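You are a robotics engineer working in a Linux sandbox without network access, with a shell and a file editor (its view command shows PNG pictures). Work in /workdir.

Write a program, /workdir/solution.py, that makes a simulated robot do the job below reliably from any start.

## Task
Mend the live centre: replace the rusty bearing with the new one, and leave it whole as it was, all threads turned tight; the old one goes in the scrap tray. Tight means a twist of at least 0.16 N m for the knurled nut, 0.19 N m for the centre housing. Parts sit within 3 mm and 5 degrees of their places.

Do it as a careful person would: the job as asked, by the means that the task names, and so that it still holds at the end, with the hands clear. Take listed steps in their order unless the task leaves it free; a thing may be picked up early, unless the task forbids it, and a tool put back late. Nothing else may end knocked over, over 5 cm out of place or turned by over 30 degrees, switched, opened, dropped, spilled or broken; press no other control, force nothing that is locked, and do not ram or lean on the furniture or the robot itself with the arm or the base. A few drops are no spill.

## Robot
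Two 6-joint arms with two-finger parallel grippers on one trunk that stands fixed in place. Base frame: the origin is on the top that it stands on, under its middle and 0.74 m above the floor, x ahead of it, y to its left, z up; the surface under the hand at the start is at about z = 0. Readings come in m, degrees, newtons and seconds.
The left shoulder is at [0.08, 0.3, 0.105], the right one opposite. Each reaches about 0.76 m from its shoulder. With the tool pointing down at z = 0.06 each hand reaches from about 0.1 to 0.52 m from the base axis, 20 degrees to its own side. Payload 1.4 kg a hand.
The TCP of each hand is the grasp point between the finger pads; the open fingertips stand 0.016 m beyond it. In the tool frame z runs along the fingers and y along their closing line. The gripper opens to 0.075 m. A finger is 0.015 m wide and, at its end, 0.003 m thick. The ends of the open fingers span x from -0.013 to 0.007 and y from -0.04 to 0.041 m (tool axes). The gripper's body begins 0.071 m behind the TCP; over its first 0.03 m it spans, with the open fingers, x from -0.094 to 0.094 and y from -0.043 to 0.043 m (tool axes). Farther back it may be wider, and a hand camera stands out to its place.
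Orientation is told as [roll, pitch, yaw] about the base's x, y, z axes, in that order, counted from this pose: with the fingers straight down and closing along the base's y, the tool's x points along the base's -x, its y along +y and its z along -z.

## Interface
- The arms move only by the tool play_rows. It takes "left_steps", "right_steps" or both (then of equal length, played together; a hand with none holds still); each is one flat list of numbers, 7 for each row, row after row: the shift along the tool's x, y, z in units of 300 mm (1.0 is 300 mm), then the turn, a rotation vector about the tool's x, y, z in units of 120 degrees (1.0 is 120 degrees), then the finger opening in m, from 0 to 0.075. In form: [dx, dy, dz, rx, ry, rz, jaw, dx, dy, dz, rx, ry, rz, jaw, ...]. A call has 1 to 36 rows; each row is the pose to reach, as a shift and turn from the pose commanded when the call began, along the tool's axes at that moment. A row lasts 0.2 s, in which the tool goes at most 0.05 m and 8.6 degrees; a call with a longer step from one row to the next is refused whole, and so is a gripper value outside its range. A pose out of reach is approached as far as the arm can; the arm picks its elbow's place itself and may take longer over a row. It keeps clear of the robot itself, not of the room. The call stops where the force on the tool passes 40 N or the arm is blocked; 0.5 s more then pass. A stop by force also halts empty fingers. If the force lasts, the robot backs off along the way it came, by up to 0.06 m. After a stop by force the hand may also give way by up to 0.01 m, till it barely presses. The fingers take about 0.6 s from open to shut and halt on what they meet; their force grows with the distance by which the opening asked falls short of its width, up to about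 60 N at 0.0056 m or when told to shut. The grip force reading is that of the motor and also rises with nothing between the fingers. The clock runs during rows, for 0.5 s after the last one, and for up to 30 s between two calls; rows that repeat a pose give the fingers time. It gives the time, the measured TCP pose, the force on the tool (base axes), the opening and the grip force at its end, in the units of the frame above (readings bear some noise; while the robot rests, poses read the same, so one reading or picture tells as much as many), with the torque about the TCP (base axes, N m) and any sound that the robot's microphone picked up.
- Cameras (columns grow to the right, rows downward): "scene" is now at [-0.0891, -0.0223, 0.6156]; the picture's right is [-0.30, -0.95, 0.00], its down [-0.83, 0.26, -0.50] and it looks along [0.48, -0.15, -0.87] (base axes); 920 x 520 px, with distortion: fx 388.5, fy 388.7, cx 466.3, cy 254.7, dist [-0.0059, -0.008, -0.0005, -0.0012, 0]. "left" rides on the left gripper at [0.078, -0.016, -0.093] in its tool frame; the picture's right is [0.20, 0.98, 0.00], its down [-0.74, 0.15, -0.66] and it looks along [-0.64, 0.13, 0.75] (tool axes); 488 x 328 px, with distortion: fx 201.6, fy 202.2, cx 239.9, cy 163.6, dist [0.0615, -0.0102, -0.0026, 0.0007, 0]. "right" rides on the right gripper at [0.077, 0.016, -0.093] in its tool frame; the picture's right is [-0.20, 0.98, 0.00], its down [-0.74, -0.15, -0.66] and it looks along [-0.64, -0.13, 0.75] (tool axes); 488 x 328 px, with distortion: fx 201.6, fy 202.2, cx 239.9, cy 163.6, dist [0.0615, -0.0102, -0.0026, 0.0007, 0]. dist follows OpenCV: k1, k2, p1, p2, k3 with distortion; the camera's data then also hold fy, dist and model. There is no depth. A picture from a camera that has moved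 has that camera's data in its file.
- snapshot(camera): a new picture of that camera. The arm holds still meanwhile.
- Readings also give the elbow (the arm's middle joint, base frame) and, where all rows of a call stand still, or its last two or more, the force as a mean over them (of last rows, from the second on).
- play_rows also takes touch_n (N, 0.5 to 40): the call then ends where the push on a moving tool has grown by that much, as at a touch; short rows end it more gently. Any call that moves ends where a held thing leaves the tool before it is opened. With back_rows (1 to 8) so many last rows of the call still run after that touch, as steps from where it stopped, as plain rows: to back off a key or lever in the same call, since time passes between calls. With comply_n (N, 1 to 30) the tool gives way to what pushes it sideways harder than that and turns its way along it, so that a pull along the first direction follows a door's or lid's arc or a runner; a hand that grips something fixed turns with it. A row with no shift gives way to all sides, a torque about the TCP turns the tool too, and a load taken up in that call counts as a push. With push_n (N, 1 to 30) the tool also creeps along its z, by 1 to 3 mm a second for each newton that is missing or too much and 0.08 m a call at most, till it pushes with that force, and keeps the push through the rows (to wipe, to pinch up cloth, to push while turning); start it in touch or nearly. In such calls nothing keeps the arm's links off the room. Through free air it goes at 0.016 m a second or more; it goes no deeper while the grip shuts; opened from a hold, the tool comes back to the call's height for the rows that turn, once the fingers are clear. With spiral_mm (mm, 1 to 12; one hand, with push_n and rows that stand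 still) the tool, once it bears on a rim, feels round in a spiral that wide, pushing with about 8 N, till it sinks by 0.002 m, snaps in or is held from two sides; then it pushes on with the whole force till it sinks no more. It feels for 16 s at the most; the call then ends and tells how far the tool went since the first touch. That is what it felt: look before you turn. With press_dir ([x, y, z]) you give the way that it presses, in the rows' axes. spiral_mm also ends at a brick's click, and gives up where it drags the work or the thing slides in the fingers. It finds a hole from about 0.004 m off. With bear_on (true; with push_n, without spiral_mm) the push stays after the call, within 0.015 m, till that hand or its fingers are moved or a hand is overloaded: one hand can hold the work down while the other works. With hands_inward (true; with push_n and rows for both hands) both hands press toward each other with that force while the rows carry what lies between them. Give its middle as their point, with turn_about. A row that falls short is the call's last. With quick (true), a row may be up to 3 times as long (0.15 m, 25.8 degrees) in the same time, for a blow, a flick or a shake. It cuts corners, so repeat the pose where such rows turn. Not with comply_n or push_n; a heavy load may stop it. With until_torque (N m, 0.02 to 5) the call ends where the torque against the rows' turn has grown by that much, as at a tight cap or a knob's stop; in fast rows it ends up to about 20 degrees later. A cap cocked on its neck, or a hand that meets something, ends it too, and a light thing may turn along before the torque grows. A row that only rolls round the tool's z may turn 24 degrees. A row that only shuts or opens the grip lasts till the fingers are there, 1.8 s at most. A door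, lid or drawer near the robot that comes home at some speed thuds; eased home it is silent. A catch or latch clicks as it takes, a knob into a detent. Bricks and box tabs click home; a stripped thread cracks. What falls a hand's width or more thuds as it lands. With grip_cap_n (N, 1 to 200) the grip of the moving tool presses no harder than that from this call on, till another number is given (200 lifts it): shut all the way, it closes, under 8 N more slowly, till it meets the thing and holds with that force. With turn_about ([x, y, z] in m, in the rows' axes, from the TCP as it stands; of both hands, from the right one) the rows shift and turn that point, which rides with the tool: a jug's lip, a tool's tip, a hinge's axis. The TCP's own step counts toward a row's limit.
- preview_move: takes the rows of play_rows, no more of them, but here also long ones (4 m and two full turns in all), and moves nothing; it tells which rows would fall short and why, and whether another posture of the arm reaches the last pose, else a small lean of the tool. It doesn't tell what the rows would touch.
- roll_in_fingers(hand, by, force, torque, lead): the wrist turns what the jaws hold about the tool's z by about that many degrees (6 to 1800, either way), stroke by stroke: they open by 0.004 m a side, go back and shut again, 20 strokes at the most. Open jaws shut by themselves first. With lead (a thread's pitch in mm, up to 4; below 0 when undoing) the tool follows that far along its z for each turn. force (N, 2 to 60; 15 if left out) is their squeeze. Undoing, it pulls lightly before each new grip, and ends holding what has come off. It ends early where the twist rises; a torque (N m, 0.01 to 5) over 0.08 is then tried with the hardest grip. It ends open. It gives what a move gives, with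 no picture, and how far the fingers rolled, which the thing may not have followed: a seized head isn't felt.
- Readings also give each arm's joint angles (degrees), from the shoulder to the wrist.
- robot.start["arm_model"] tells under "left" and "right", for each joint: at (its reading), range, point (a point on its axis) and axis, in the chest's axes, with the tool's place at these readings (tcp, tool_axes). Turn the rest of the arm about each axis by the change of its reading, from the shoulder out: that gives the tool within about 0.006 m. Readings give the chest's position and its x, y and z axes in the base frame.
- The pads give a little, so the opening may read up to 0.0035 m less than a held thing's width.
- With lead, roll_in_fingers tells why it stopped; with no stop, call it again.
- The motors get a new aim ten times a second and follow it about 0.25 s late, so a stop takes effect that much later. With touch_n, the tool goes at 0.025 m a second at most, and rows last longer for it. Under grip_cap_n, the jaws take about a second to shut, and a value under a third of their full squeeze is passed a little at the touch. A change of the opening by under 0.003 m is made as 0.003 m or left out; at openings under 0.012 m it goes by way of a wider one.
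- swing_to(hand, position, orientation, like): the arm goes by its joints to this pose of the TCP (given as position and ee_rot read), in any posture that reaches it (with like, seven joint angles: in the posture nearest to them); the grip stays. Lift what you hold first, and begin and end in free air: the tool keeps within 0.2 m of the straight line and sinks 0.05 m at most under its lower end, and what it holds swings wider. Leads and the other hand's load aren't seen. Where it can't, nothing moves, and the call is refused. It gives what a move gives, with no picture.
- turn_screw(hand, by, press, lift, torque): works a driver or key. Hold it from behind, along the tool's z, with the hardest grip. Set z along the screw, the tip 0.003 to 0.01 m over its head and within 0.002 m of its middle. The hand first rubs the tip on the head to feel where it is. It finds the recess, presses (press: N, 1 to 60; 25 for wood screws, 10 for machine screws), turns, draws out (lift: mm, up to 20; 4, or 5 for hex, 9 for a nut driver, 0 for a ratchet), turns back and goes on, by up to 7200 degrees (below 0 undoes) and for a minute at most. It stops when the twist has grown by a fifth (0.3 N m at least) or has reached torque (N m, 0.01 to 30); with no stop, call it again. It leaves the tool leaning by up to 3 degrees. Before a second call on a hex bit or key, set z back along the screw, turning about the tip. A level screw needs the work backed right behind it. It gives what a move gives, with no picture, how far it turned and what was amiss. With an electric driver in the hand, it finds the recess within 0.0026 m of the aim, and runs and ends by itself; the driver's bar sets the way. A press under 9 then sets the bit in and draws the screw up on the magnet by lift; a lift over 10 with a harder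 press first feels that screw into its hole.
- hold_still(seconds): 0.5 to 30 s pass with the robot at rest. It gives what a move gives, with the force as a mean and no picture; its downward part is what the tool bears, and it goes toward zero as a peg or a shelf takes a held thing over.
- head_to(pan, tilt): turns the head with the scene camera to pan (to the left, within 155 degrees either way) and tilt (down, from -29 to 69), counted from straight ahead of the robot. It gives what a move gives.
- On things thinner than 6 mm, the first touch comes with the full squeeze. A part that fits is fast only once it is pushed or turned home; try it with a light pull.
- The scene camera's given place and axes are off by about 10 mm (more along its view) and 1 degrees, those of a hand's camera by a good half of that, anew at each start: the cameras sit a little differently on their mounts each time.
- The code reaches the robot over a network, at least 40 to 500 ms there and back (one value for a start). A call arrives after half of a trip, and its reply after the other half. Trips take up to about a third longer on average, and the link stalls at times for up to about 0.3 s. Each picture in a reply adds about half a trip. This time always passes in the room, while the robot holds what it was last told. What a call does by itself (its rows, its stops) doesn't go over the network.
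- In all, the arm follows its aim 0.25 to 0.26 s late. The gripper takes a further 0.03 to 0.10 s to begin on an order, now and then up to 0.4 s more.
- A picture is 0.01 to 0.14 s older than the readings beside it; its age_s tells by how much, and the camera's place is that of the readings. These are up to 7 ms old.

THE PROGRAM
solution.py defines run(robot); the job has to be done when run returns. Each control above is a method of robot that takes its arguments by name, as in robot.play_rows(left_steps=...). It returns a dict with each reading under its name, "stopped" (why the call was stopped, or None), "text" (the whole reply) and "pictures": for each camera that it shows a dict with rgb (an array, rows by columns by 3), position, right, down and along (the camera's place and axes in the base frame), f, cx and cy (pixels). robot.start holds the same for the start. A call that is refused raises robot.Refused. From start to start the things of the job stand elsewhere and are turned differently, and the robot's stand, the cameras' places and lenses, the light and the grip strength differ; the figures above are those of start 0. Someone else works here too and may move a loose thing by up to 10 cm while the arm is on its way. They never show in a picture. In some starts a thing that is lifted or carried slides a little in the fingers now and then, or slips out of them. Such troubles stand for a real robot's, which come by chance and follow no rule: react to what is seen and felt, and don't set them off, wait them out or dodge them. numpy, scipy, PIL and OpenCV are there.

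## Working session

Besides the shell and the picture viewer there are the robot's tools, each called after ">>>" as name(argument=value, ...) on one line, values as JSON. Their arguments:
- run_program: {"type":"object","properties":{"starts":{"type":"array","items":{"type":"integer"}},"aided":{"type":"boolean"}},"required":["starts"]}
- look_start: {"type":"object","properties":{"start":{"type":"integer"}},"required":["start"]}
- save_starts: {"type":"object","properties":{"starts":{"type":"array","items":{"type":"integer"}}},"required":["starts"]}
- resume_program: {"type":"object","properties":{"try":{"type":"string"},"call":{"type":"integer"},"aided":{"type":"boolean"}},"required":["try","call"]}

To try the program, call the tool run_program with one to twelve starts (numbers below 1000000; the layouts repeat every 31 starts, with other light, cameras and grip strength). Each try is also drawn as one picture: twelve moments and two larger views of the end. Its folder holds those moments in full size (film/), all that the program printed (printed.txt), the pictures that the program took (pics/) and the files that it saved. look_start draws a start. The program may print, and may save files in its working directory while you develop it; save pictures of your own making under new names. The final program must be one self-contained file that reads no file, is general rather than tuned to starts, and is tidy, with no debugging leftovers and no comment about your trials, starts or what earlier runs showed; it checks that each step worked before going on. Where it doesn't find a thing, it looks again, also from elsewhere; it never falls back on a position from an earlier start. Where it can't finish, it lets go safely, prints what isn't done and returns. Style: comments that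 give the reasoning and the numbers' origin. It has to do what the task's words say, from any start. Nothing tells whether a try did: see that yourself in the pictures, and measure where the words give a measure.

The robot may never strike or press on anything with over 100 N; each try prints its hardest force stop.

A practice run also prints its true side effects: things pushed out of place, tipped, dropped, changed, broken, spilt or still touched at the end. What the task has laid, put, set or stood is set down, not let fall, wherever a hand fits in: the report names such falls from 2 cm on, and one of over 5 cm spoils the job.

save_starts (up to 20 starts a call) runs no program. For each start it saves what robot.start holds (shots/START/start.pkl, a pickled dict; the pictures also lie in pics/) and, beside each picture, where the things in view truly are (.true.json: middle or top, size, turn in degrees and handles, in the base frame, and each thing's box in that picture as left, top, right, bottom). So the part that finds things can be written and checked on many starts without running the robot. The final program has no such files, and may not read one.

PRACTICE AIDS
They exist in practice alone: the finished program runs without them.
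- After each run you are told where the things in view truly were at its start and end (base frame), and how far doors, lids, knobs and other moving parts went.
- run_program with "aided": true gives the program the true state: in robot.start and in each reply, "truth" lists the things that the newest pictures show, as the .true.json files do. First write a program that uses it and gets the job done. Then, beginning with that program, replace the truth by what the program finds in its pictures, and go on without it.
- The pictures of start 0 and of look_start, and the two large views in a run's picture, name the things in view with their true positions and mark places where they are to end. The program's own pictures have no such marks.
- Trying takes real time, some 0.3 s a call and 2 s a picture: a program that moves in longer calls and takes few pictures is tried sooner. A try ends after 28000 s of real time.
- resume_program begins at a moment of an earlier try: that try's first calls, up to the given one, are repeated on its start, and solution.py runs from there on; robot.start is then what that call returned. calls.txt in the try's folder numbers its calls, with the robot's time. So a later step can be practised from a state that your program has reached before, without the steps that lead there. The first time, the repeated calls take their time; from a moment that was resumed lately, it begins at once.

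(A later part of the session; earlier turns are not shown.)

```bash
cd /workdir; ls runs/010_start2 runs/010_start2/pics | head -100; cat runs/010_start2/out.txt | cut -c1-260 | head -150
```

```text
runs/010_start2:
calls.txt
film
film.png
log.pkl
out.txt
pics
printed.txt
solution.py

runs/010_start2/pics:
078_scene.json
078_scene.png
087_right.json
087_right.png
091_right.json
091_right.png
093_right.json
093_right.png
096_right.json
096_right.png
101_right.json
101_right.png
187_right.json
187_right.png
194_right.json
194_right.png
201_right.json
201_right.png
205_right.json
205_right.png
209_right.json
209_right.png
216_right.json
216_right.png
220_right.json
220_right.png
227_right.json
227_right.png
233_right.json
233_right.png
238_right.json
238_right.png
243_right.json
243_right.png
249_right.json
249_right.png
254_right.json
254_right.png
259_right.json
259_right.png
266_right.json
266_right.png
270_right.json
270_right.png
276_right.json
276_right.png
283_right.json
283_right.png
[move] t=85.1 p=[0.1827, -0.122, 0.257] e=[0.2, -31.0, 55.6] F=[1.9, 0.4, -3.9] T=[0.03, -0.02, -0.01] o=0.0227 g=58.6 q=[55.2, -22.6, 93.5, 78.2, 89.5, -0.4] lag=[0.0, -2.4, 0.1, -2.7, -0.7, -1.0]
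      miss [ 0.11  1.43  1.02  1.64 -0.21  0.02] [ -2.8  -2.8 -13. ]
[move] t=87.2 p=[0.1184, 0.0309, 0.2501] e=[0.2, -27.9, 80.2] F=[-0.2, -3.2, -10.3] T=[0.06, 0.01, -0.01] o=0.0227 g=58.7 q=[79.8, 3.8, 73.0, 75.3, 89.6, -0.3] lag=[0.7, 0.1, -3.4, -0.8, -0.4, -0.7]
      miss [-0.19  0.94  2.26  1.9  -0.39 -0.29] [ -1.6  -9.1 -19.9]
[move] t=89.2 p=[0.1157, 0.029, 0.1253] e=[-0.1, -28.4, 80.1] F=[1.6, 4.0, -4.7] T=[-0.08, 0.0, 0.06] o=0.0227 g=59.0 q=[80.4, -3.0, 109.3, 45.3, 90.3, 0.3] lag=[0.1, -3.2, 0.0, -4.5, 0.6, 0.7]
      miss [0.41 1.55 0.35 2.7  0.31 0.31] [ -4.3 -11.  -14.7]
[move] t=90.2 p=[0.1173, 0.0275, 0.1217] e=[0.2, -29.9, 79.8] F=[0.1, 3.1, -2.5] T=[-0.15, 0.1, 0.0] o=0.0227 g=58.8 q=[80.0, -4.6, 112.0, 42.6, 89.9, 0.1] lag=[-0.5, -1.8, -0.1, -4.7, -0.4, -0.9]
      miss [ 0.01 -0.14  0.41  2.73 -0.09  0.11] [ -2.7 -12.5  -6.3]
   T: centre housing [0.113, 0.028, 0.078] sz0.047 yaw123.0 tilt1 z[0.0, 0.157]
[move] t=91.2 p=[0.1191, 0.0333, 0.122] e=[0.3, -31.4, 79.8] F=[-0.9, -2.1, 5.3] T=[-0.23, 0.1, 0.01] o=0.0228 g=58.3 q=[79.8, -4.5, 112.4, 40.7, 89.8, 0.0] lag=[-0.3, 1.0, 1.2, -4.7, 0.9, -0.8]
      miss [-0.19 -0.17 -0.9   2.67 -0.19  0.01] [-0.9 -6.7  2. ]
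   T: centre housing [0.114, 0.033, 0.08] sz0.047 yaw122.0 tilt4 z[-0.001, 0.16]
[grip] t=92.2 p=[0.1224, 0.044, 0.1245] e=[0.1, -34.3, 79.8] F=[-0.4, 1.2, 1.9] T=[-0.06, 0.05, -0.04] o=0.0598 g=0.0 q=[79.6, -4.5, 112.9, 37.3, 89.7, -0.2] lag=[-0.1, 1.0, 0.7, -1.3, 1.0, -0.6]
TRUTH new bearing [0.187, 0.076, 0.006] sz[0.035, 0.035, 0.011] yaw82.0 tilt0 z[0.0, 0.011]; brass sleeve [0.19, -0.11, 0.07] sz[0.026, 0.026, 0.014] yaw-90.0 tilt0 z[0.063, 0.077]; thrust race [0.19, -0.11, 0.083] sz[0.032, 0.032, 0.012] yaw-90.0 tilt0 z[0.07
[move] t=93.7 p=[0.1219, 0.0435, 0.2042] e=[-0.1, -34.6, 79.8] F=[0.0, -3.0, -2.9] T=[0.05, 0.03, 0.05] o=0.0598 g=0.1 q=[79.8, -3.6, 93.9, 55.1, 90.1, 0.0] lag=[0.4, 1.3, -1.3, 1.5, 0.6, 0.8]
      miss [-0.19 -0.45 -0.   -1.15  0.11  0.01] [1.9 3.5 4.2]
[move] t=95.9 p=[0.1559, -0.1605, 0.1708] e=[0.0, -25.5, 55.4] F=[0.0, 1.5, 1.0] T=[0.02, -0.04, -0.03] o=0.0598 g=0.1 q=[55.5, -35.0, 119.0, 70.6, 90.0, 0.1] lag=[-0.4, -0.5, 1.0, 1.1, -0.9, -1.1]
      miss [-0.13 -0.53  0.11  0.01 -0.01  0.08] [-0.2 -1.   0.8]
TRUTH new bearing [0.187, 0.076, 0.006] sz[0.035, 0.035, 0.011] yaw82.0 tilt0 z[0.0, 0.011]; brass sleeve [0.19, -0.11, 0.07] sz[0.026, 0.026, 0.014] yaw-90.0 tilt0 z[0.063, 0.077]; thrust race [0.19, -0.11, 0.083] sz[0.032, 0.032, 0.012] yaw-90.0 tilt0 z[0.07
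  look 0.83 1.0 [-40.1 -49.9 173.8] [ -0.1 -25.5  56.4]
[move] t=97.4 p=[0.1654, -0.1547, 0.097] e=[0.0, -23.9, 54.6] F=[-0.5, 1.0, 1.6] T=[-0.05, 0.02, -0.07] o=0.0598 g=0.1 q=[53.9, -34.5, 135.6, 55.1, 89.7, -0.7] lag=[-0.7, 0.7, 1.4, -2.4, -1.1, -1.2]
      miss [ 0.24  0.28 -0.36  1.31  0.24  0.14] [-2.4 -2.8 -0. ]
TRUTH new bearing [0.187, 0.076, 0.006] sz[0.035, 0.035, 0.011] yaw82.0 tilt0 z[0.0, 0.011]; brass sleeve [0.19, -0.11, 0.07] sz[0.026, 0.026, 0.014] yaw-90.0 tilt0 z[0.063, 0.077]; thrust race [0.19, -0.11, 0.083] sz[0.032, 0.032, 0.012] yaw-90.0 tilt0 z[0.07
  look 0.92 0.99 [-30.3 -46.4  99.2] [ -0.3 -23.4  55.6]
[move] t=99.0 p=[0.1671, -0.1475, 0.1494] e=[0.7, -0.9, 54.9] F=[-0.9, -2.4, -2.1] T=[0.03, -0.07, 0.05] o=0.0598 g=0.0 q=[54.4, -9.7, 107.8, 81.0, 89.3, -0.5] lag=[0.3, 0.7, -0.6, 1.1, -0.7, 1.0]
      miss [ 0.19  0.08 -0.48 -0.01 -0.42 -0.01] [-0.4  2.6  1.6]
[move] t=100.2 p=[0.197, -0.1087, 0.1489] e=[0.2, -0.8, 54.3] F=[-2.2, -1.8, -0.8] T=[0.02, 0.04, 0.02] o=0.0598 g=0.1 q=[54.2, 1.0, 98.0, 80.2, 89.8, -0.1] lag=[-0.5, 0.8, -0.8, -1.3, 0.8, 0.7]
      miss [-0.1  -0.05 -0.2  -0.05  0.08  0.3 ] [0.6 0.6 0.7]
TRUTH new bearing [0.187, 0.076, 0.006] sz[0.035, 0.035, 0.011] yaw82.0 tilt0 z[0.0, 0.011]; brass sleeve [0.19, -0.11, 0.07] sz[0.026, 0.026, 0.014] yaw-90.0 tilt0 z[0.063, 0.077]; thrust race [0.19, -0.11, 0.083] sz[0.032, 0.032, 0.012] yaw-90.0 tilt0 z[0.07
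  look 0.81 1.0 [  2.    1.9 148.9] [ 0.9 -1.4 55.1]
[move] t=101.1 p=[0.1932, -0.1123, 0.1342] e=[-0.7, 1.0, 54.8] F=[-0.3, 0.2, 1.0] T=[0.0, 0.07, 0.05] o=0.0598 g=0.1 q=[55.0, 1.4, 101.3, 78.4, 90.7, 0.2] lag=[0.3, 0.9, 1.2, -1.9, 0.8, 0.7]
      miss [ 0.08 -0.06 -0.02  0.59  0.05  0.07] [-1.9 -1.5  0.6]
[settle] t=102.1 p=[0.1967, -0.1104, 0.1332] e=[-0.8, 0.3, 54.4] F=[-0.8, 0.6, 1.4] T=[-0.01, 0.07, -0.01] o=0.0598 g=0.0 q=[54.7, 1.4, 101.3, 77.5, 90.8, 0.3] lag=[-0.3, 0.9, 1.2, -1.4, 0.6, 0.6]
      miss [-0.22 -0.06 -0.02 -0.31  0.15  0.17] [ 1.6  0.4 -0.4]
[settle] t=103.1 p=[0.1922, -0.1131, 0.1342] e=[-0.4, 1.5, 54.9] F=[0.5, -0.6, -0.4] T=[0.0, -0.06, -0.01] o=0.0598 g=0.1 q=[55.0, 1.4, 101.3, 78.7, 90.4, 0.0] lag=[0.2, 1.0, 1.2, 0.2, -0.8, -1.0]
      miss [ 0.08 -0.06 -0.02  0.89 -0.25 -0.13] [-2.9 -2.3  0.6]
TRUTH new bearing [0.187, 0.076, 0.006] sz[0.035, 0.035, 0.011] yaw82.0 tilt0 z[0.0, 0.011]; brass sleeve [0.19, -0.11, 0.07] sz[0.026, 0.026, 0.014] yaw-90.0 tilt0 z[0.063, 0.077]; thrust race [0.19, -0.11, 0.083] sz[0.032, 0.032, 0.012] yaw-90.0 tilt0 z[0.07
  look 0.82 1.0 [ -0.3  -2.3 133.8] [ 0.   0.5 55.2]
[move] t=104.0 p=[0.192, -0.1117, 0.1339] e=[-0.2, 1.2, 55.1] F=[0.4, -0.6, 0.3] T=[-0.03, -0.05, -0.06] o=0.0598 g=0.0 q=[55.1, 1.4, 101.3, 78.4, 90.2, 0.0] lag=[0.5, 1.0, 1.2, -1.6, -0.6, -1.0]
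      miss [-0.2  -0.13  0.04  0.16 -0.21  0.01] [-0.5 -0.9  0. ]
[settle] t=105.0 p=[0.193, -0.1108, 0.1334] e=[-0.4, 0.9, 55.5] F=[-0.5, -0.5, 1.0] T=[-0.02, 0.02, -0.03] o=0.0598 g=0.1 q=[55.3, 1.5, 101.4, 78.1, 90.4, -0.2] lag=[0.4, 1.0, 1.0, -1.4, 0.8, -0.8]
      miss [ 0.   -0.03  0.14 -0.14 -0.01 -0.19] [ 0.5  0.  -0.5]
[move] t=106.6 p=[0.1934, -0.112, 0.1332] e=[-1.2, -0.4, -27.9] F=[1.2, 2.7, 1.8] T=[0.04, -0.02, 0.06] o=0.0498 g=0.0 q=[44.7, -6.0, 108.4, 78.7, 90.8, 72.6] lag=[-0.3, -1.2, 1.3, 0.5, 0.6, 2.7]
      miss [-0.16  0.34 -0.15 -0.03  0.21 -1.95] [ 0.9 -1.2 -0.7]
[grip] t=108.1 p=[0.1931, -0.1125, 0.1329] e=[-1.5, -0.5, -29.5] F=[2.3, 2.5, 1.1] T=[0.1, -0.02, 0.15] o=0.0288 g=58.5 q=[44.7, -6.1, 108.5, 78.9, 90.9, 74.3] lag=[-0.3, -1.1, 1.2, 0.3, 0.5, 1.0]
[break] t=109.3 p=[0.192, -0.1103, 0.1331] e=[-1.3, -0.2, -28.2] F=[-1.8, -2.0, -2.2] T=[0.08, -0.14, -0.37] o=0.0288 g=58.4 q=[45.1, -5.9, 108.3, 78.7, 90.6, 73.3] lag=[0.3, 1.0, -1.1, -1.5, -0.9, -2.7]
      miss [ 0.09 -0.04  0.16  0.03  0.01  1.59] [-0.5  0.5 -0.8]
[break] t=110.5 p=[0.192, -0.1103, 0.1331] e=[-1.3, 0.0, -25.6] F=[-3.4, -2.1, -1.8] T=[-0.09, -0.18, -0.37] o=0.0288 g=58.7 q=[45.1, -5.5, 108.0, 78.7, 90.4, 70.7] lag=[0.5, 1.1, -1.2, -1.6, -0.7, -2.9]
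      miss [-0.1  -0.11  0.28  0.09 -0.19  1.81] [-0.5  0.5 -0.8]
[break] t=111.7 p=[0.1924, -0.1107, 0.133] e=[-1.3, -0.2, -22.1] F=[-3.4, -2.6, -4.2] T=[0.22, -0.18, -0.34] o=0.0288 g=58.7 q=[45.4, -4.9, 107.5, 78.6, 90.7, 67.5] lag=[0.4, 0.9, -1.1, -1.5, 0.7, -2.5]
      miss [0.   0.03 0.19 0.04 0.12 1.41] [-0.1  0.1 -0.9]
[turn] t=114.1 p=[0.1934, -0.1131, 0.1357] e=[0.7, 1.5, 137.8] F=[-1.1, 0.3, -1.6] T=[0.67, -0.7, -0.06] o=0.0288 g=59.3 q=[65.9, -6.2, 108.3, 79.0, 91.2, -71.9] lag=[0.2, -1.0, 1.4, 0.3, -1.9, -3.7]
      miss [ 0.16  0.09 -0.22  0.14  0.98  2.67] [ 0.9 -2.3  1.2]
[grip] t=115.0 p=[0.1909, -0.1108, 0.1348] e=[1.2, 0.4, 140.4] F=[1.5, 1.7, -0.5] T=[0.01, -0.08, -0.07] o=0.0498 g=0.1 q=[66.0, -6.3, 108.4, 79.2, 90.1, -74.4] lag=[0.1, -0.9, 1.3, 0.1, -0.8, -1.2]
   T: knurled nut [0.19, -0.11, 0.121] sz0.03 yaw78.0 tilt0 z[0.115, 0.127]
[back] t=117.4 p=[0.1927, -0.1118, 0.134] e=[-1.2, -0.3, -27.7] F=[1.7, 1.5, -0.7] T=[0.05, -0.02, 0.06] o=0.0498 g=0.1 q=[44.8, -6.0, 108.2, 78.9, 90.7, 72.6] lag=[-0.4, -1.2, 1.5, 0.3, 0.7, 2.7]
      miss [-0.06  0.34 -0.35  0.17  0.11 -1.95] [ 0.2 -1.   0.1]
[grip] t=118.6 p=[0.1927, -0.112, 0.1334] e=[-1.6, -0.5, -29.7] F=[1.6, 3.6, 0.5] T=[0.0, 0.0, 0.07] o=0.0282 g=58.9 q=[44.8, -6.1, 108.4, 79.1, 90.9, 74.5] lag=[-0.4, -1.1, 1.3, 0.1, 0.5, 0.8]
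[turn] t=121.0 p=[0.1936, -0.1133, 0.1361] e=[0.5, 1.4, 138.0] F=[-0.1, 0.9, 1.0] T=[0.42, -0.43, -0.07] o=0.0282 g=59.3 q=[65.8, -6.5, 108.4, 78.9, 91.2, -72.2] lag=[0.3, -0.7, 1.3, 0.4, -1.9, -3.4]
      miss [ 0.06 -0.21 -0.12  0.04  0.98  2.37] [ 1.1 -2.5  1.6]
[grip] t=122.0 p=[0.1915, -0.1114, 0.1354] e=[1.0, 0.4, 140.5] F=[1.2, 2.2, 0.6] T=[0.01, -0.06, -0.04] o=0.0502 g=0.0 q=[65.9, -6.5, 108.5, 79.1, 90.1, -74.6] lag=[0.2, -0.7, 1.2, 0.2, -0.8, -1.0]
   T: knurled nut [0.19, -0.11, 0.122] sz0.03 yaw-115.0 tilt0 z[0.116, 0.128]
[back] t=124.4 p=[0.1924, -0.112, 0.1341] e=[-1.2, -0.2, -27.7] F=[1.9, 2.0, 0.4] T=[0.05, -0.07, 0.06] o=0.0502 g=0.0 q=[44.7, -6.0, 108.2, 79.0, 90.6, 72.5] lag=[-0.3, -1.2, 1.3, 0.4, 0.8, 2.8]
      miss [-0.16  0.33 -0.12  0.05  0.01 -2.05] [-0.1 -1.2 -0.8]
[grip] t=125.4 p=[0.1923, -0.1121, 0.134] e=[-1.6, -0.3, -29.8] F=[2.9, 3.2, 0.0] T=[0.01, 0.03, 0.06] o=0.0288 g=58.6 q=[44.7, -6.1, 108.2, 79.3, 90.7, 74.5] lag=[-0.3, -1.1, 1.3, 0.1, 0.7, 0.8]
[turn] t=127.8 p=[0.1937, -0.1136, 0.1368] e=[0.5, 1.6, 137.9] F=[0.2, 0.0, 0.5] T=[0.58, -0.63, -0.05] o=0.0287 g=59.0 q=[65.9, -6.4, 108.3, 79.1, 91.4, -72.0] lag=[0.2, -0.8, 1.1, 0.5, -2.1, -3.6]
      miss [ 0.16 -0.12  0.02  0.01  1.18  2.57] [ 1.2 -2.8  1.3]
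[grip] t=128.8 p=[0.1903, -0.1109, 0.1358] e=[1.0, 0.6, 140.7] F=[0.9, 1.5, 0.9] T=[0.02, -0.05, -0.06] o=0.0497 g=0.1 q=[66.3, -6.5, 108.3, 79.3, 90.3, -74.4] lag=[-0.2, -0.7, 1.1, 0.3, -1.0, -1.2]
   T: knurled nut [0.19, -0.11, 0.123] sz0.03 yaw54.0 tilt0 z[0.117, 0.129]
[back] t=131.1 p=[0.1925, -0.1114, 0.1355] e=[-1.2, -0.3, -27.7] F=[2.3, 3.2, 1.5] T=[0.04, 0.0, 0.01] o=0.0497 g=0.0 q=[44.9, -6.1, 107.9, 79.1, 90.7, 72.6] lag=[-0.5, -1.1, 1.3, 0.6, 0.7, 2.7]
      miss [ 0.04  0.22 -0.18 -0.08  0.11 -1.95] [ 0.  -0.6 -0.4]
[grip] t=132.6 p=[0.1923, -0.1118, 0.1354] e=[-1.5, -0.4, -29.7] F=[1.0, 2.3, 0.6] T=[0.03, 0.03, 0.04] o=0.0287 g=58.7 q=[44.9, -6.2, 108.0, 79.5, 90.8, 74.6] lag=[-0.5, -1.0, 1.2, 0.2, 0.6, 0.7]
[turn] t=135.0 p=[0.1942, -0.114, 0.1384] e=[0.6, 1.6, 137.8] F=[-0.5, 0.0, -1.5] T=[0.37, -0.61, -0.04] o=0.0286 g=58.7 q=[65.7, -6.4, 107.8, 79.6, 91.3, -72.1] lag=[0.4, -0.8, 1.4, 0.2, -2.0, -3.5]
      miss [-0.05 -0.13 -0.24  0.29  1.08  2.46] [ 1.7 -3.2  1.9]
[grip] t=136.2 p=[0.1908, -0.1113, 0.1377] e=[1.0, 0.6, 140.4] F=[0.2, 1.1, 1.1] T=[0.01, -0.08, -0.01] o=0.0496 g=0.0 q=[66.1, -6.5, 108.0, 79.7, 90.3, -74.3] lag=[0.0, -0.7, 1.2, 0.1, -1.0, -1.3]
   T: knurled nut [0.19, -0.11, 0.124] sz0.03 yaw-138.0 tilt0 z[0.118, 0.13]
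[back] t=138.6 p=[0.1921, -0.112, 0.1361] e=[-1.2, -0.3, -27.8] F=[2.0, 1.6, 1.1] T=[0.1, -0.01, 0.06] o=0.0496 g=0.1 q=[44.9, -6.2, 107.9, 79.3, 90.6, 72.7] lag=[-0.4, -1.0, 1.1, 0.6, 0.8, 2.6]
      miss [ 0.04  0.11  0.06 -0.11  0.01 -1.86] [-0.4 -1.2 -0.8]
[grip] t=139.6 p=[0.1921, -0.112, 0.136] e=[-1.5, -0.4, -29.7] F=[1.4, 1.7, 0.4] T=[0.1, -0.03, 0.07] o=0.0284 g=59.1 q=[44.9, -6.3, 107.9, 79.6, 90.8, 74.5] lag=[-0.4, -0.9, 1.1, 0.3, 0.6, 0.8]
[turn] t=142.0 p=[0.1945, -0.1138, 0.1387] e=[0.7, 1.5, 137.9] F=[0.6, 0.2, -0.2] T=[0.39, -0.44, -0.04] o=0.0283 g=59.2 q=[65.6, -6.3, 107.7, 79.7, 91.2, -72.3] lag=[0.5, -0.8, 1.3, 0.3, -1.9, -3.3]
      miss [-0.15 -0.04 -0.1   0.16  0.98  2.26] [ 2.  -3.1  1.2]
[grip] t=143.0 p=[0.1909, -0.1113, 0.1377] e=[1.2, 0.5, 140.4] F=[1.6, 2.1, 1.3] T=[0.02, -0.06, -0.03] o=0.0503 g=0.0 q=[66.0, -6.3, 107.8, 79.9, 90.1, -74.4] lag=[0.1, -0.8, 1.2, 0.1, -0.8, -1.2]
   T: knurled nut [0.19, -0.11, 0.124] sz0.03 yaw32.0 tilt0 z[0.118, 0.13]
[back] t=145.4 p=[0.1927, -0.1115, 0.1362] e=[-1.3, -0.3, -27.7] F=[1.4, 1.7, 1.8] T=[0.07, -0.01, 0.02] o=0.0503 g=0.0 q=[44.9, -5.9, 107.6, 79.4, 90.6, 72.6] lag=[-0.4, -1.3, 1.4, 0.5, 0.8, 2.7]
      miss [ 0.04  0.41 -0.24 -0.01  0.01 -1.96] [ 0.2 -0.7 -0.7]
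[grip] t=146.9 p=[0.1923, -0.112, 0.136] e=[-1.7, -0.4, -29.7] F=[1.0, 1.9, 1.5] T=[0.03, -0.02, 0.08] o=0.0289 g=58.4 q=[44.9, -6.0, 107.7, 79.8, 90.9, 74.6] lag=[-0.4, -1.2, 1.3, 0.1, 0.5, 0.7]
[turn] t=149.3 p=[0.1939, -0.1137, 0.1386] e=[0.4, 1.6, 137.9] F=[-0.5, -0.3, 0.4] T=[0.56, -0.67, -0.02] o=0.0288 g=58.9 q=[65.8, -6.5, 107.9, 79.5, 91.4, -72.1] lag=[0.3, -0.6, 1.1, 0.5, -2.1, -3.5]
      miss [ 0.05 -0.24  0.1  -0.04  1.18  2.46] [ 1.4 -3.   1.1]
[grip] t=150.2 p=[0.191, -0.1112, 0.1379] e=[0.9, 0.5, 140.4] F=[1.4, 1.6, 0.2] T=[-0.02, -0.04, -0.04] o=0.0498 g=0.0 q=[66.1, -6.6, 108.0, 79.6, 90.2, -74.4] lag=[0.0, -0.5, 1.0, 0.4, -0.9, -1.2]
   T: knurled nut [0.19, -0.11, 0.125] sz0.03 yaw-160.0 tilt0 z[0.119, 0.131]
[back] t=152.7 p=[0.1926, -0.1117, 0.1373] e=[-1.2, -0.3, -27.9] F=[1.1, 2.9, 0.7] T=[0.04, -0.03, 0.05] o=0.0498 g=0.1 q=[44.8, -6.1, 107.5, 79.6, 90.7, 72.7] lag=[-0.3, -1.1, 1.3, 0.5, 0.7, 2.6]
      miss [-0.07  0.2  -0.1  -0.03  0.11 -1.86] [ 0.1 -1.  -0.6]
[grip] t=154.1 p=[0.1924, -0.1118, 0.137] e=[-1.5, -0.4, -29.8] F=[1.9, 2.0, 1.1] T=[0.06, 0.04, 0.05] o=0.0284 g=58.3 q=[44.9, -6.1, 107.6, 79.8, 90.8, 74.6] lag=[-0.4, -1.1, 1.2, 0.3, 0.6, 0.7]
[turn] t=156.6 p=[0.1942, -0.1138, 0.14] e=[0.7, 1.6, 137.9] F=[-0.7, -0.3, -0.5] T=[0.39, -0.6, -0.06] o=0.0283 g=58.6 q=[65.6, -6.2, 107.3, 80.0, 91.3, -72.2] lag=[0.5, -0.9, 1.4, 0.2, -2.0, -3.4]
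      miss [-0.15  0.04 -0.27  0.24  1.08  2.36] [ 1.7 -3.1  1.5]
[grip] t=157.5 p=[0.1913, -0.1117, 0.1387] e=[1.4, 0.5, 140.6] F=[1.6, 2.1, 0.7] T=[-0.02, -0.05, -0.04] o=0.0503 g=0.1 q=[65.8, -6.3, 107.5, 80.2, 90.1, -74.8] lag=[0.3, -0.8, 1.2, 0.0, -0.8, -0.8]
   T: knurled nut [0.19, -0.11, 0.126] sz0.03 yaw7.0 tilt0 z[0.12, 0.132]
[back] t=159.9 p=[0.1921, -0.1119, 0.1378] e=[-1.2, -0.4, -27.8] F=[2.3, 2.5, 0.5] T=[0.06, -0.02, 0.03] o=0.0503 g=0.0 q=[44.9, -6.2, 107.4, 79.7, 90.7, 72.7] lag=[-0.4, -1.0, 1.1, 0.6, 0.7, 2.6]
      miss [ 0.03  0.09  0.03 -0.16  0.11 -1.86] [-0.4 -1.2 -1.1]
[grip] t=160.9 p=[0.1924, -0.1119, 0.1377] e=[-1.4, -0.5, -29.8] F=[1.8, 3.2, 0.8] T=[-0.04, 0.03, 0.09] o=0.0287 g=59.0 q=[44.9, -6.3, 107.5, 79.9, 90.9, 74.7] lag=[-0.4, -0.9, 1.0, 0.4, 0.5, 0.6]
[turn] t=163.3 p=[0.1939, -0.1136, 0.1404] e=[0.3, 1.7, 137.9] F=[0.3, -1.1, -0.4] T=[0.51, -0.54, -0.09] o=0.0287 g=59.2 q=[65.9, -6.5, 107.5, 79.8, 91.5, -72.0] lag=[0.2, -0.6, 1.0, 0.7, -2.2, -3.6]
      miss [ 0.15 -0.27  0.17 -0.19  1.28  2.56] [ 1.4 -2.9  0.9]
[grip] t=164.3 p=[0.1903, -0.1111, 0.1392] e=[1.0, 0.2, 140.3] F=[0.7, 0.4, -0.6] T=[0.06, -0.02, -0.06] o=0.0497 g=0.1 q=[66.0, -6.5, 107.5, 80.0, 89.9, -74.4] lag=[0.1, -0.6, 1.0, 0.5, -0.6, -1.2]
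   T: knurled nut [0.19, -0.11, 0.126] sz0.03 yaw175.0 tilt0 z[0.12, 0.132]
[back] t=166.7 p=[0.192, -0.1116, 0.1386] e=[-1.3, -0.4, -27.9] F=[1.3, 1.6, 1.0] T=[0.04, -0.01, 0.0] o=0.0497 g=0.0 q=[45.0, -6.1, 107.2, 80.0, 90.8, 73.0] lag=[-0.5, -1.1, 1.3, 0.3, 0.6, 2.3]
      miss [ 0.13  0.19 -0.17  0.14  0.21 -1.56] [-0.5 -0.9 -0.3]
[grip] t=167.7 p=[0.1921, -0.1119, 0.1384] e=[-1.6, -0.5, -29.7] F=[1.2, 3.2, 1.4] T=[0.02, -0.03, 0.05] o=0.0287 g=59.2 q=[45.0, -6.1, 107.3, 80.3, 90.9, 74.7] lag=[-0.5, -1.1, 1.2, 0.0, 0.5, 0.6]
[turn] t=170.1 p=[0.1943, -0.1139, 0.1415] e=[0.4, 1.8, 137.8] F=[-0.3, -1.2, 0.1] T=[0.49, -0.63, -0.07] o=0.0287 g=59.1 q=[65.8, -6.5, 107.3, 80.1, 91.6, -71.9] lag=[0.3, -0.6, 1.2, 0.4, -2.3, -3.7]
      miss [ 0.05 -0.27 -0.03  0.11  1.38  2.66] [ 1.8 -3.2  2. ]
[grip] t=171.2 p=[0.191, -0.1115, 0.1401] e=[1.0, 0.3, 140.3] F=[0.9, 1.5, 0.6] T=[0.04, -0.04, -0.06] o=0.0497 g=0.1 q=[65.9, -6.5, 107.4, 80.2, 90.0, -74.4] lag=[0.2, -0.6, 1.1, 0.3, -0.7, -1.2]
   T: knurled nut [0.19, -0.11, 0.127] sz0.03 yaw-17.0 tilt0 z[0.121, 0.133]
[back] t=173.8 p=[0.1919, -0.1101, 0.1394] e=[-1.3, -0.4, -28.8] F=[1.3, 2.4, 1.7] T=[0.05, -0.01, 0.07] o=0.0497 g=0.0 q=[45.3, -6.0, 106.9, 80.2, 90.8, 74.1] lag=[-0.8, -1.2, 1.4, 0.4, 0.6, 1.2]
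      miss [ 0.43  0.27 -0.23  0.12  0.21 -0.46] [-0.6  0.6 -0.5]
[grip] t=174.7 p=[0.1912, -0.1111, 0.139] e=[-1.8, -0.5, -29.8] F=[2.9, 1.8, 1.6] T=[0.01, 0.0, 0.07] o=0.0284 g=58.7 q=[45.2, -6.0, 107.0, 80.6, 91.0, 75.1] lag=[-0.7, -1.2, 1.3, -0.0, 0.4, 0.2]
[turn] t=177.1 p=[0.195, -0.1142, 0.1417] e=[0.8, 1.9, 137.8] F=[0.1, -0.5, -0.6] T=[0.45, -0.46, -0.06] o=0.0282 g=59.4 q=[65.7, -6.1, 106.9, 80.5, 91.6, -72.1] lag=[0.4, -1.0, 1.4, 0.2, -2.3, -3.5]
      miss [-0.05  0.12 -0.19  0.29  1.38  2.46] [ 2.5 -3.5  1.2]
[grip] t=178.1 p=[0.1908, -0.1111, 0.1404] e=[1.3, 0.4, 140.7] F=[0.5, 1.6, 1.4] T=[-0.02, -0.07, -0.05] o=0.0502 g=0.0 q=[66.0, -6.2, 107.1, 80.6, 90.0, -74.7] lag=[0.1, -0.9, 1.2, 0.1, -0.7, -0.9]
   T: knurled nut [0.19, -0.11, 0.128] sz0.03 yaw153.0 tilt0 z[0.122, 0.134]
[back] t=180.5 p=[0.1933, -0.1107, 0.1397] e=[-1.2, -0.3, -27.8] F=[2.1, 2.1, 0.7] T=[0.07, -0.03, 0.01] o=0.0502 g=0.0 q=[44.8, -5.7, 106.6, 80.2, 90.6, 72.7] lag=[-0.3, -1.4, 1.5, 0.6, 0.8, 2.6]
      miss [-0.07  0.56 -0.28 -0.11  0.01 -1.87] [ 0.8 -0.  -1.2]
[grip] t=181.5 p=[0.1926, -0.1121, 0.1397] e=[-1.9, -0.4, -29.7] F=[3.0, 1.4, 1.3] T=[0.07, 0.02, 0.06] o=0.0289 g=59.3 q=[44.8, -5.8, 106.7, 80.8, 90.9, 74.5] lag=[-0.3, -1.3, 1.4, -0.0, 0.5, 0.8]
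[turn] t=183.9 p=[0.1939, -0.1135, 0.1425] e=[0.5, 1.8, 137.7] F=[-0.1, -1.7, 0.4] T=[0.6, -0.64, -0.07] o=0.0288 g=59.3 q=[65.9, -6.3, 107.0, 80.4, 91.5, -71.8] lag=[0.2, -0.8, 1.0, 0.5, -2.2, -3.8]
      miss [ 0.15 -0.1   0.16 -0.04  1.28  2.76] [ 1.4 -2.8  1. ]
[grip] t=184.9 p=[0.1908, -0.1109, 0.1412] e=[1.1, 0.4, 140.5] F=[1.4, 1.8, 0.8] T=[0.01, -0.04, -0.02] o=0.0498 g=0.1 q=[66.0, -6.4, 107.0, 80.5, 90.1, -74.5] lag=[0.1, -0.7, 1.0, 0.4, -0.8, -1.1]
   T: knurled nut [0.19, -0.11, 0.128] sz0.03 yaw-39.0 tilt0 z[0.122, 0.134]
[back] t=187.3 p=[0.1928, -0.1117, 0.1399] e=[-1.2, -0.3, -27.6] F=[1.8, 2.7, 0.9] T=[0.09, -0.03, 0.05] o=0.0498 g=0.0 q=[44.8, -6.0, 106.8, 80.2, 90.6, 72.5] lag=[-0.3, -1.1, 1.3, 0.6, 0.8, 2.8]
      miss [-0.07  0.26 -0.08 -0.11  0.01 -2.07] [ 0.3 -1.  -1. ]
[grip] t=188.3 p=[0.1926, -0.1121, 0.1399] e=[-1.5, -0.4, -29.6] F=[1.5, 4.0, 1.4] T=[-0.01, 0.07, 0.07] o=0.0284 g=58.7 q=[44.8, -6.1, 106.9, 80.5, 90.8, 74.4] lag=[-0.3, -1.0, 1.2, 0.3, 0.6, 0.9]
[turn] t=190.7 p=[0.1942, -0.1135, 0.1428] e=[0.7, 1.9, 137.8] F=[1.5, -0.5, 0.8] T=[0.44, -0.48, -0.07] o=0.0283 g=59.0 q=[65.9, -6.1, 106.6, 80.7, 91.6, -71.8] lag=[0.2, -1.0, 1.4, 0.2, -2.3, -3.8]
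      miss [ 0.15  0.1  -0.24  0.26  1.38  2.76] [ 1.7 -2.8  1.3]
[grip] t=191.6 p=[0.1902, -0.1116, 0.1407] e=[1.4, 0.4, 140.4] F=[1.6, 2.6, 0.6] T=[-0.01, -0.02, -0.05] o=0.0503 g=0.0 q=[66.0, -6.3, 107.0, 80.7, 90.0, -74.4] lag=[0.1, -0.8, 1.0, 0.2, -0.7, -1.2]
   T: knurled nut [0.19, -0.11, 0.129] sz0.03 yaw127.0 tilt0 z[0.123, 0.135]
[back] t=194.0 p=[0.1918, -0.1114, 0.1416] e=[-1.3, -0.3, -27.8] F=[2.5, 1.6, 0.7] T=[0.06, 0.04, 0.01] o=0.0503 g=0.1 q=[45.0, -6.0, 106.5, 80.6, 90.7, 72.8] lag=[-0.5, -1.1, 1.3, 0.4, 0.7, 2.5]
      miss [ 0.12  0.24 -0.14  0.06  0.11 -1.77] [-0.7 -0.7 -0.3]
[grip] t=195.0 p=[0.192, -0.1118, 0.1412] e=[-1.6, -0.4, -29.8] F=[2.0, 3.4, 1.4] T=[0.04, 0.04, 0.04] o=0.0287 g=59.2 q=[44.9, -6.1, 106.6, 80.8, 90.8, 74.7] lag=[-0.4, -1.0, 1.2, 0.2, 0.6, 0.6]
[turn] t=197.4 p=[0.1943, -0.1132, 0.144] e=[1.0, 1.7, 138.5] F=[2.5, 1.5, 1.9] T=[0.02, -0.04, -0.07] o=0.0287 g=58.9 q=[65.7, -5.9, 106.2, 81.2, 91.3, -72.8] lag=[0.4, -1.2, 1.6, -0.1, -2.0, -2.8]
      miss [-0.05  0.28 -0.4   0.53  1.08  1.76] [ 1.8 -2.6  1.5]
[grip] t=198.4 p=[0.1916, -0.1118, 0.1429] e=[1.6, 0.6, 140.4] F=[1.6, 1.9, 0.7] T=[-0.03, -0.02, -0.07] o=0.0497 g=0.1 q=[65.8, -6.0, 106.3, 81.3, 90.1, -74.6] lag=[0.3, -1.1, 1.5, -0.2, -0.8, -1.0]
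   T: knurled nut [0.19, -0.11, 0.13] sz0.03 yaw-63.0 tilt0 z[0.124, 0.136]
[back] t=200.8 p=[0.1924, -0.1112, 0.1419] e=[-1.1, -0.4, -27.7] F=[1.5, 2.2, -0.1] T=[0.09, 0.01, 0.02] o=0.0497 g=0.0 q=[45.0, -6.0, 106.3, 80.6, 90.7, 72.8] lag=[-0.5, -1.1, 1.3, 0.6, 0.7, 2.5]
      miss [ 0.12  0.22 -0.1  -0.16  0.11 -1.77] [-0.1 -0.6 -1. ]
[grip] t=201.8 p=[0.1918, -0.1119, 0.1416] e=[-1.7, -0.5, -29.8] F=[1.8, 2.1, 1.1] T=[0.04, 0.02, 0.04] o=0.0286 g=59.1 q=[45.0, -6.1, 106.5, 81.1, 90.9, 74.8] lag=[-0.5, -1.0, 1.1, 0.1, 0.5, 0.5]
[turn] t=204.2 p=[0.1944, -0.1135, 0.1443] e=[1.2, 1.7, 138.7] F=[1.9, 0.3, 1.4] T=[0.03, -0.06, 0.01] o=0.0287 g=59.2 q=[65.7, -5.8, 106.1, 81.4, 91.3, -73.0] lag=[0.4, -1.3, 1.4, -0.0, -2.0, -2.6]
      miss [-0.05  0.37 -0.26  0.51  1.08  1.56] [ 1.9 -2.9  0.8]
[grip] t=205.2 p=[0.1908, -0.1114, 0.1434] e=[1.7, 0.6, 140.5] F=[2.2, 1.0, 0.5] T=[0.0, -0.05, -0.01] o=0.0497 g=0.1 q=[66.0, -5.9, 106.1, 81.6, 90.1, -74.5] lag=[0.1, -1.2, 1.4, -0.2, -0.8, -1.1]
   T: knurled nut [0.19, -0.11, 0.13] sz0.03 yaw103.0 tilt0 z[0.124, 0.136]
[back] t=207.6 p=[0.1924, -0.1113, 0.1426] e=[-1.2, -0.2, -27.8] F=[0.8, 2.2, 1.2] T=[0.07, -0.07, 0.01] o=0.0497 g=0.1 q=[44.9, -6.0, 106.2, 80.8, 90.6, 72.6] lag=[-0.4, -1.1, 1.4, 0.4, 0.8, 2.7]
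      miss [ 0.02  0.22 -0.2   0.04  0.01 -1.97] [-0.1 -0.7 -0.3]
[grip] t=208.5 p=[0.1921, -0.1123, 0.1426] e=[-1.7, -0.4, -29.8] F=[2.0, 2.1, 1.6] T=[0.03, 0.0, 0.03] o=0.0284 g=58.8 q=[44.9, -6.0, 106.3, 81.3, 90.9, 74.7] lag=[-0.4, -1.1, 1.3, -0.1, 0.5, 0.6]
[turn] t=210.9 p=[0.1945, -0.1128, 0.1449] e=[1.2, 1.4, 138.6] F=[1.7, 1.2, 2.9] T=[0.03, -0.09, -0.06] o=0.0284 g=58.9 q=[65.5, -5.7, 105.7, 81.6, 91.0, -73.0] lag=[0.6, -1.4, 1.8, -0.2, -1.7, -2.6]
```

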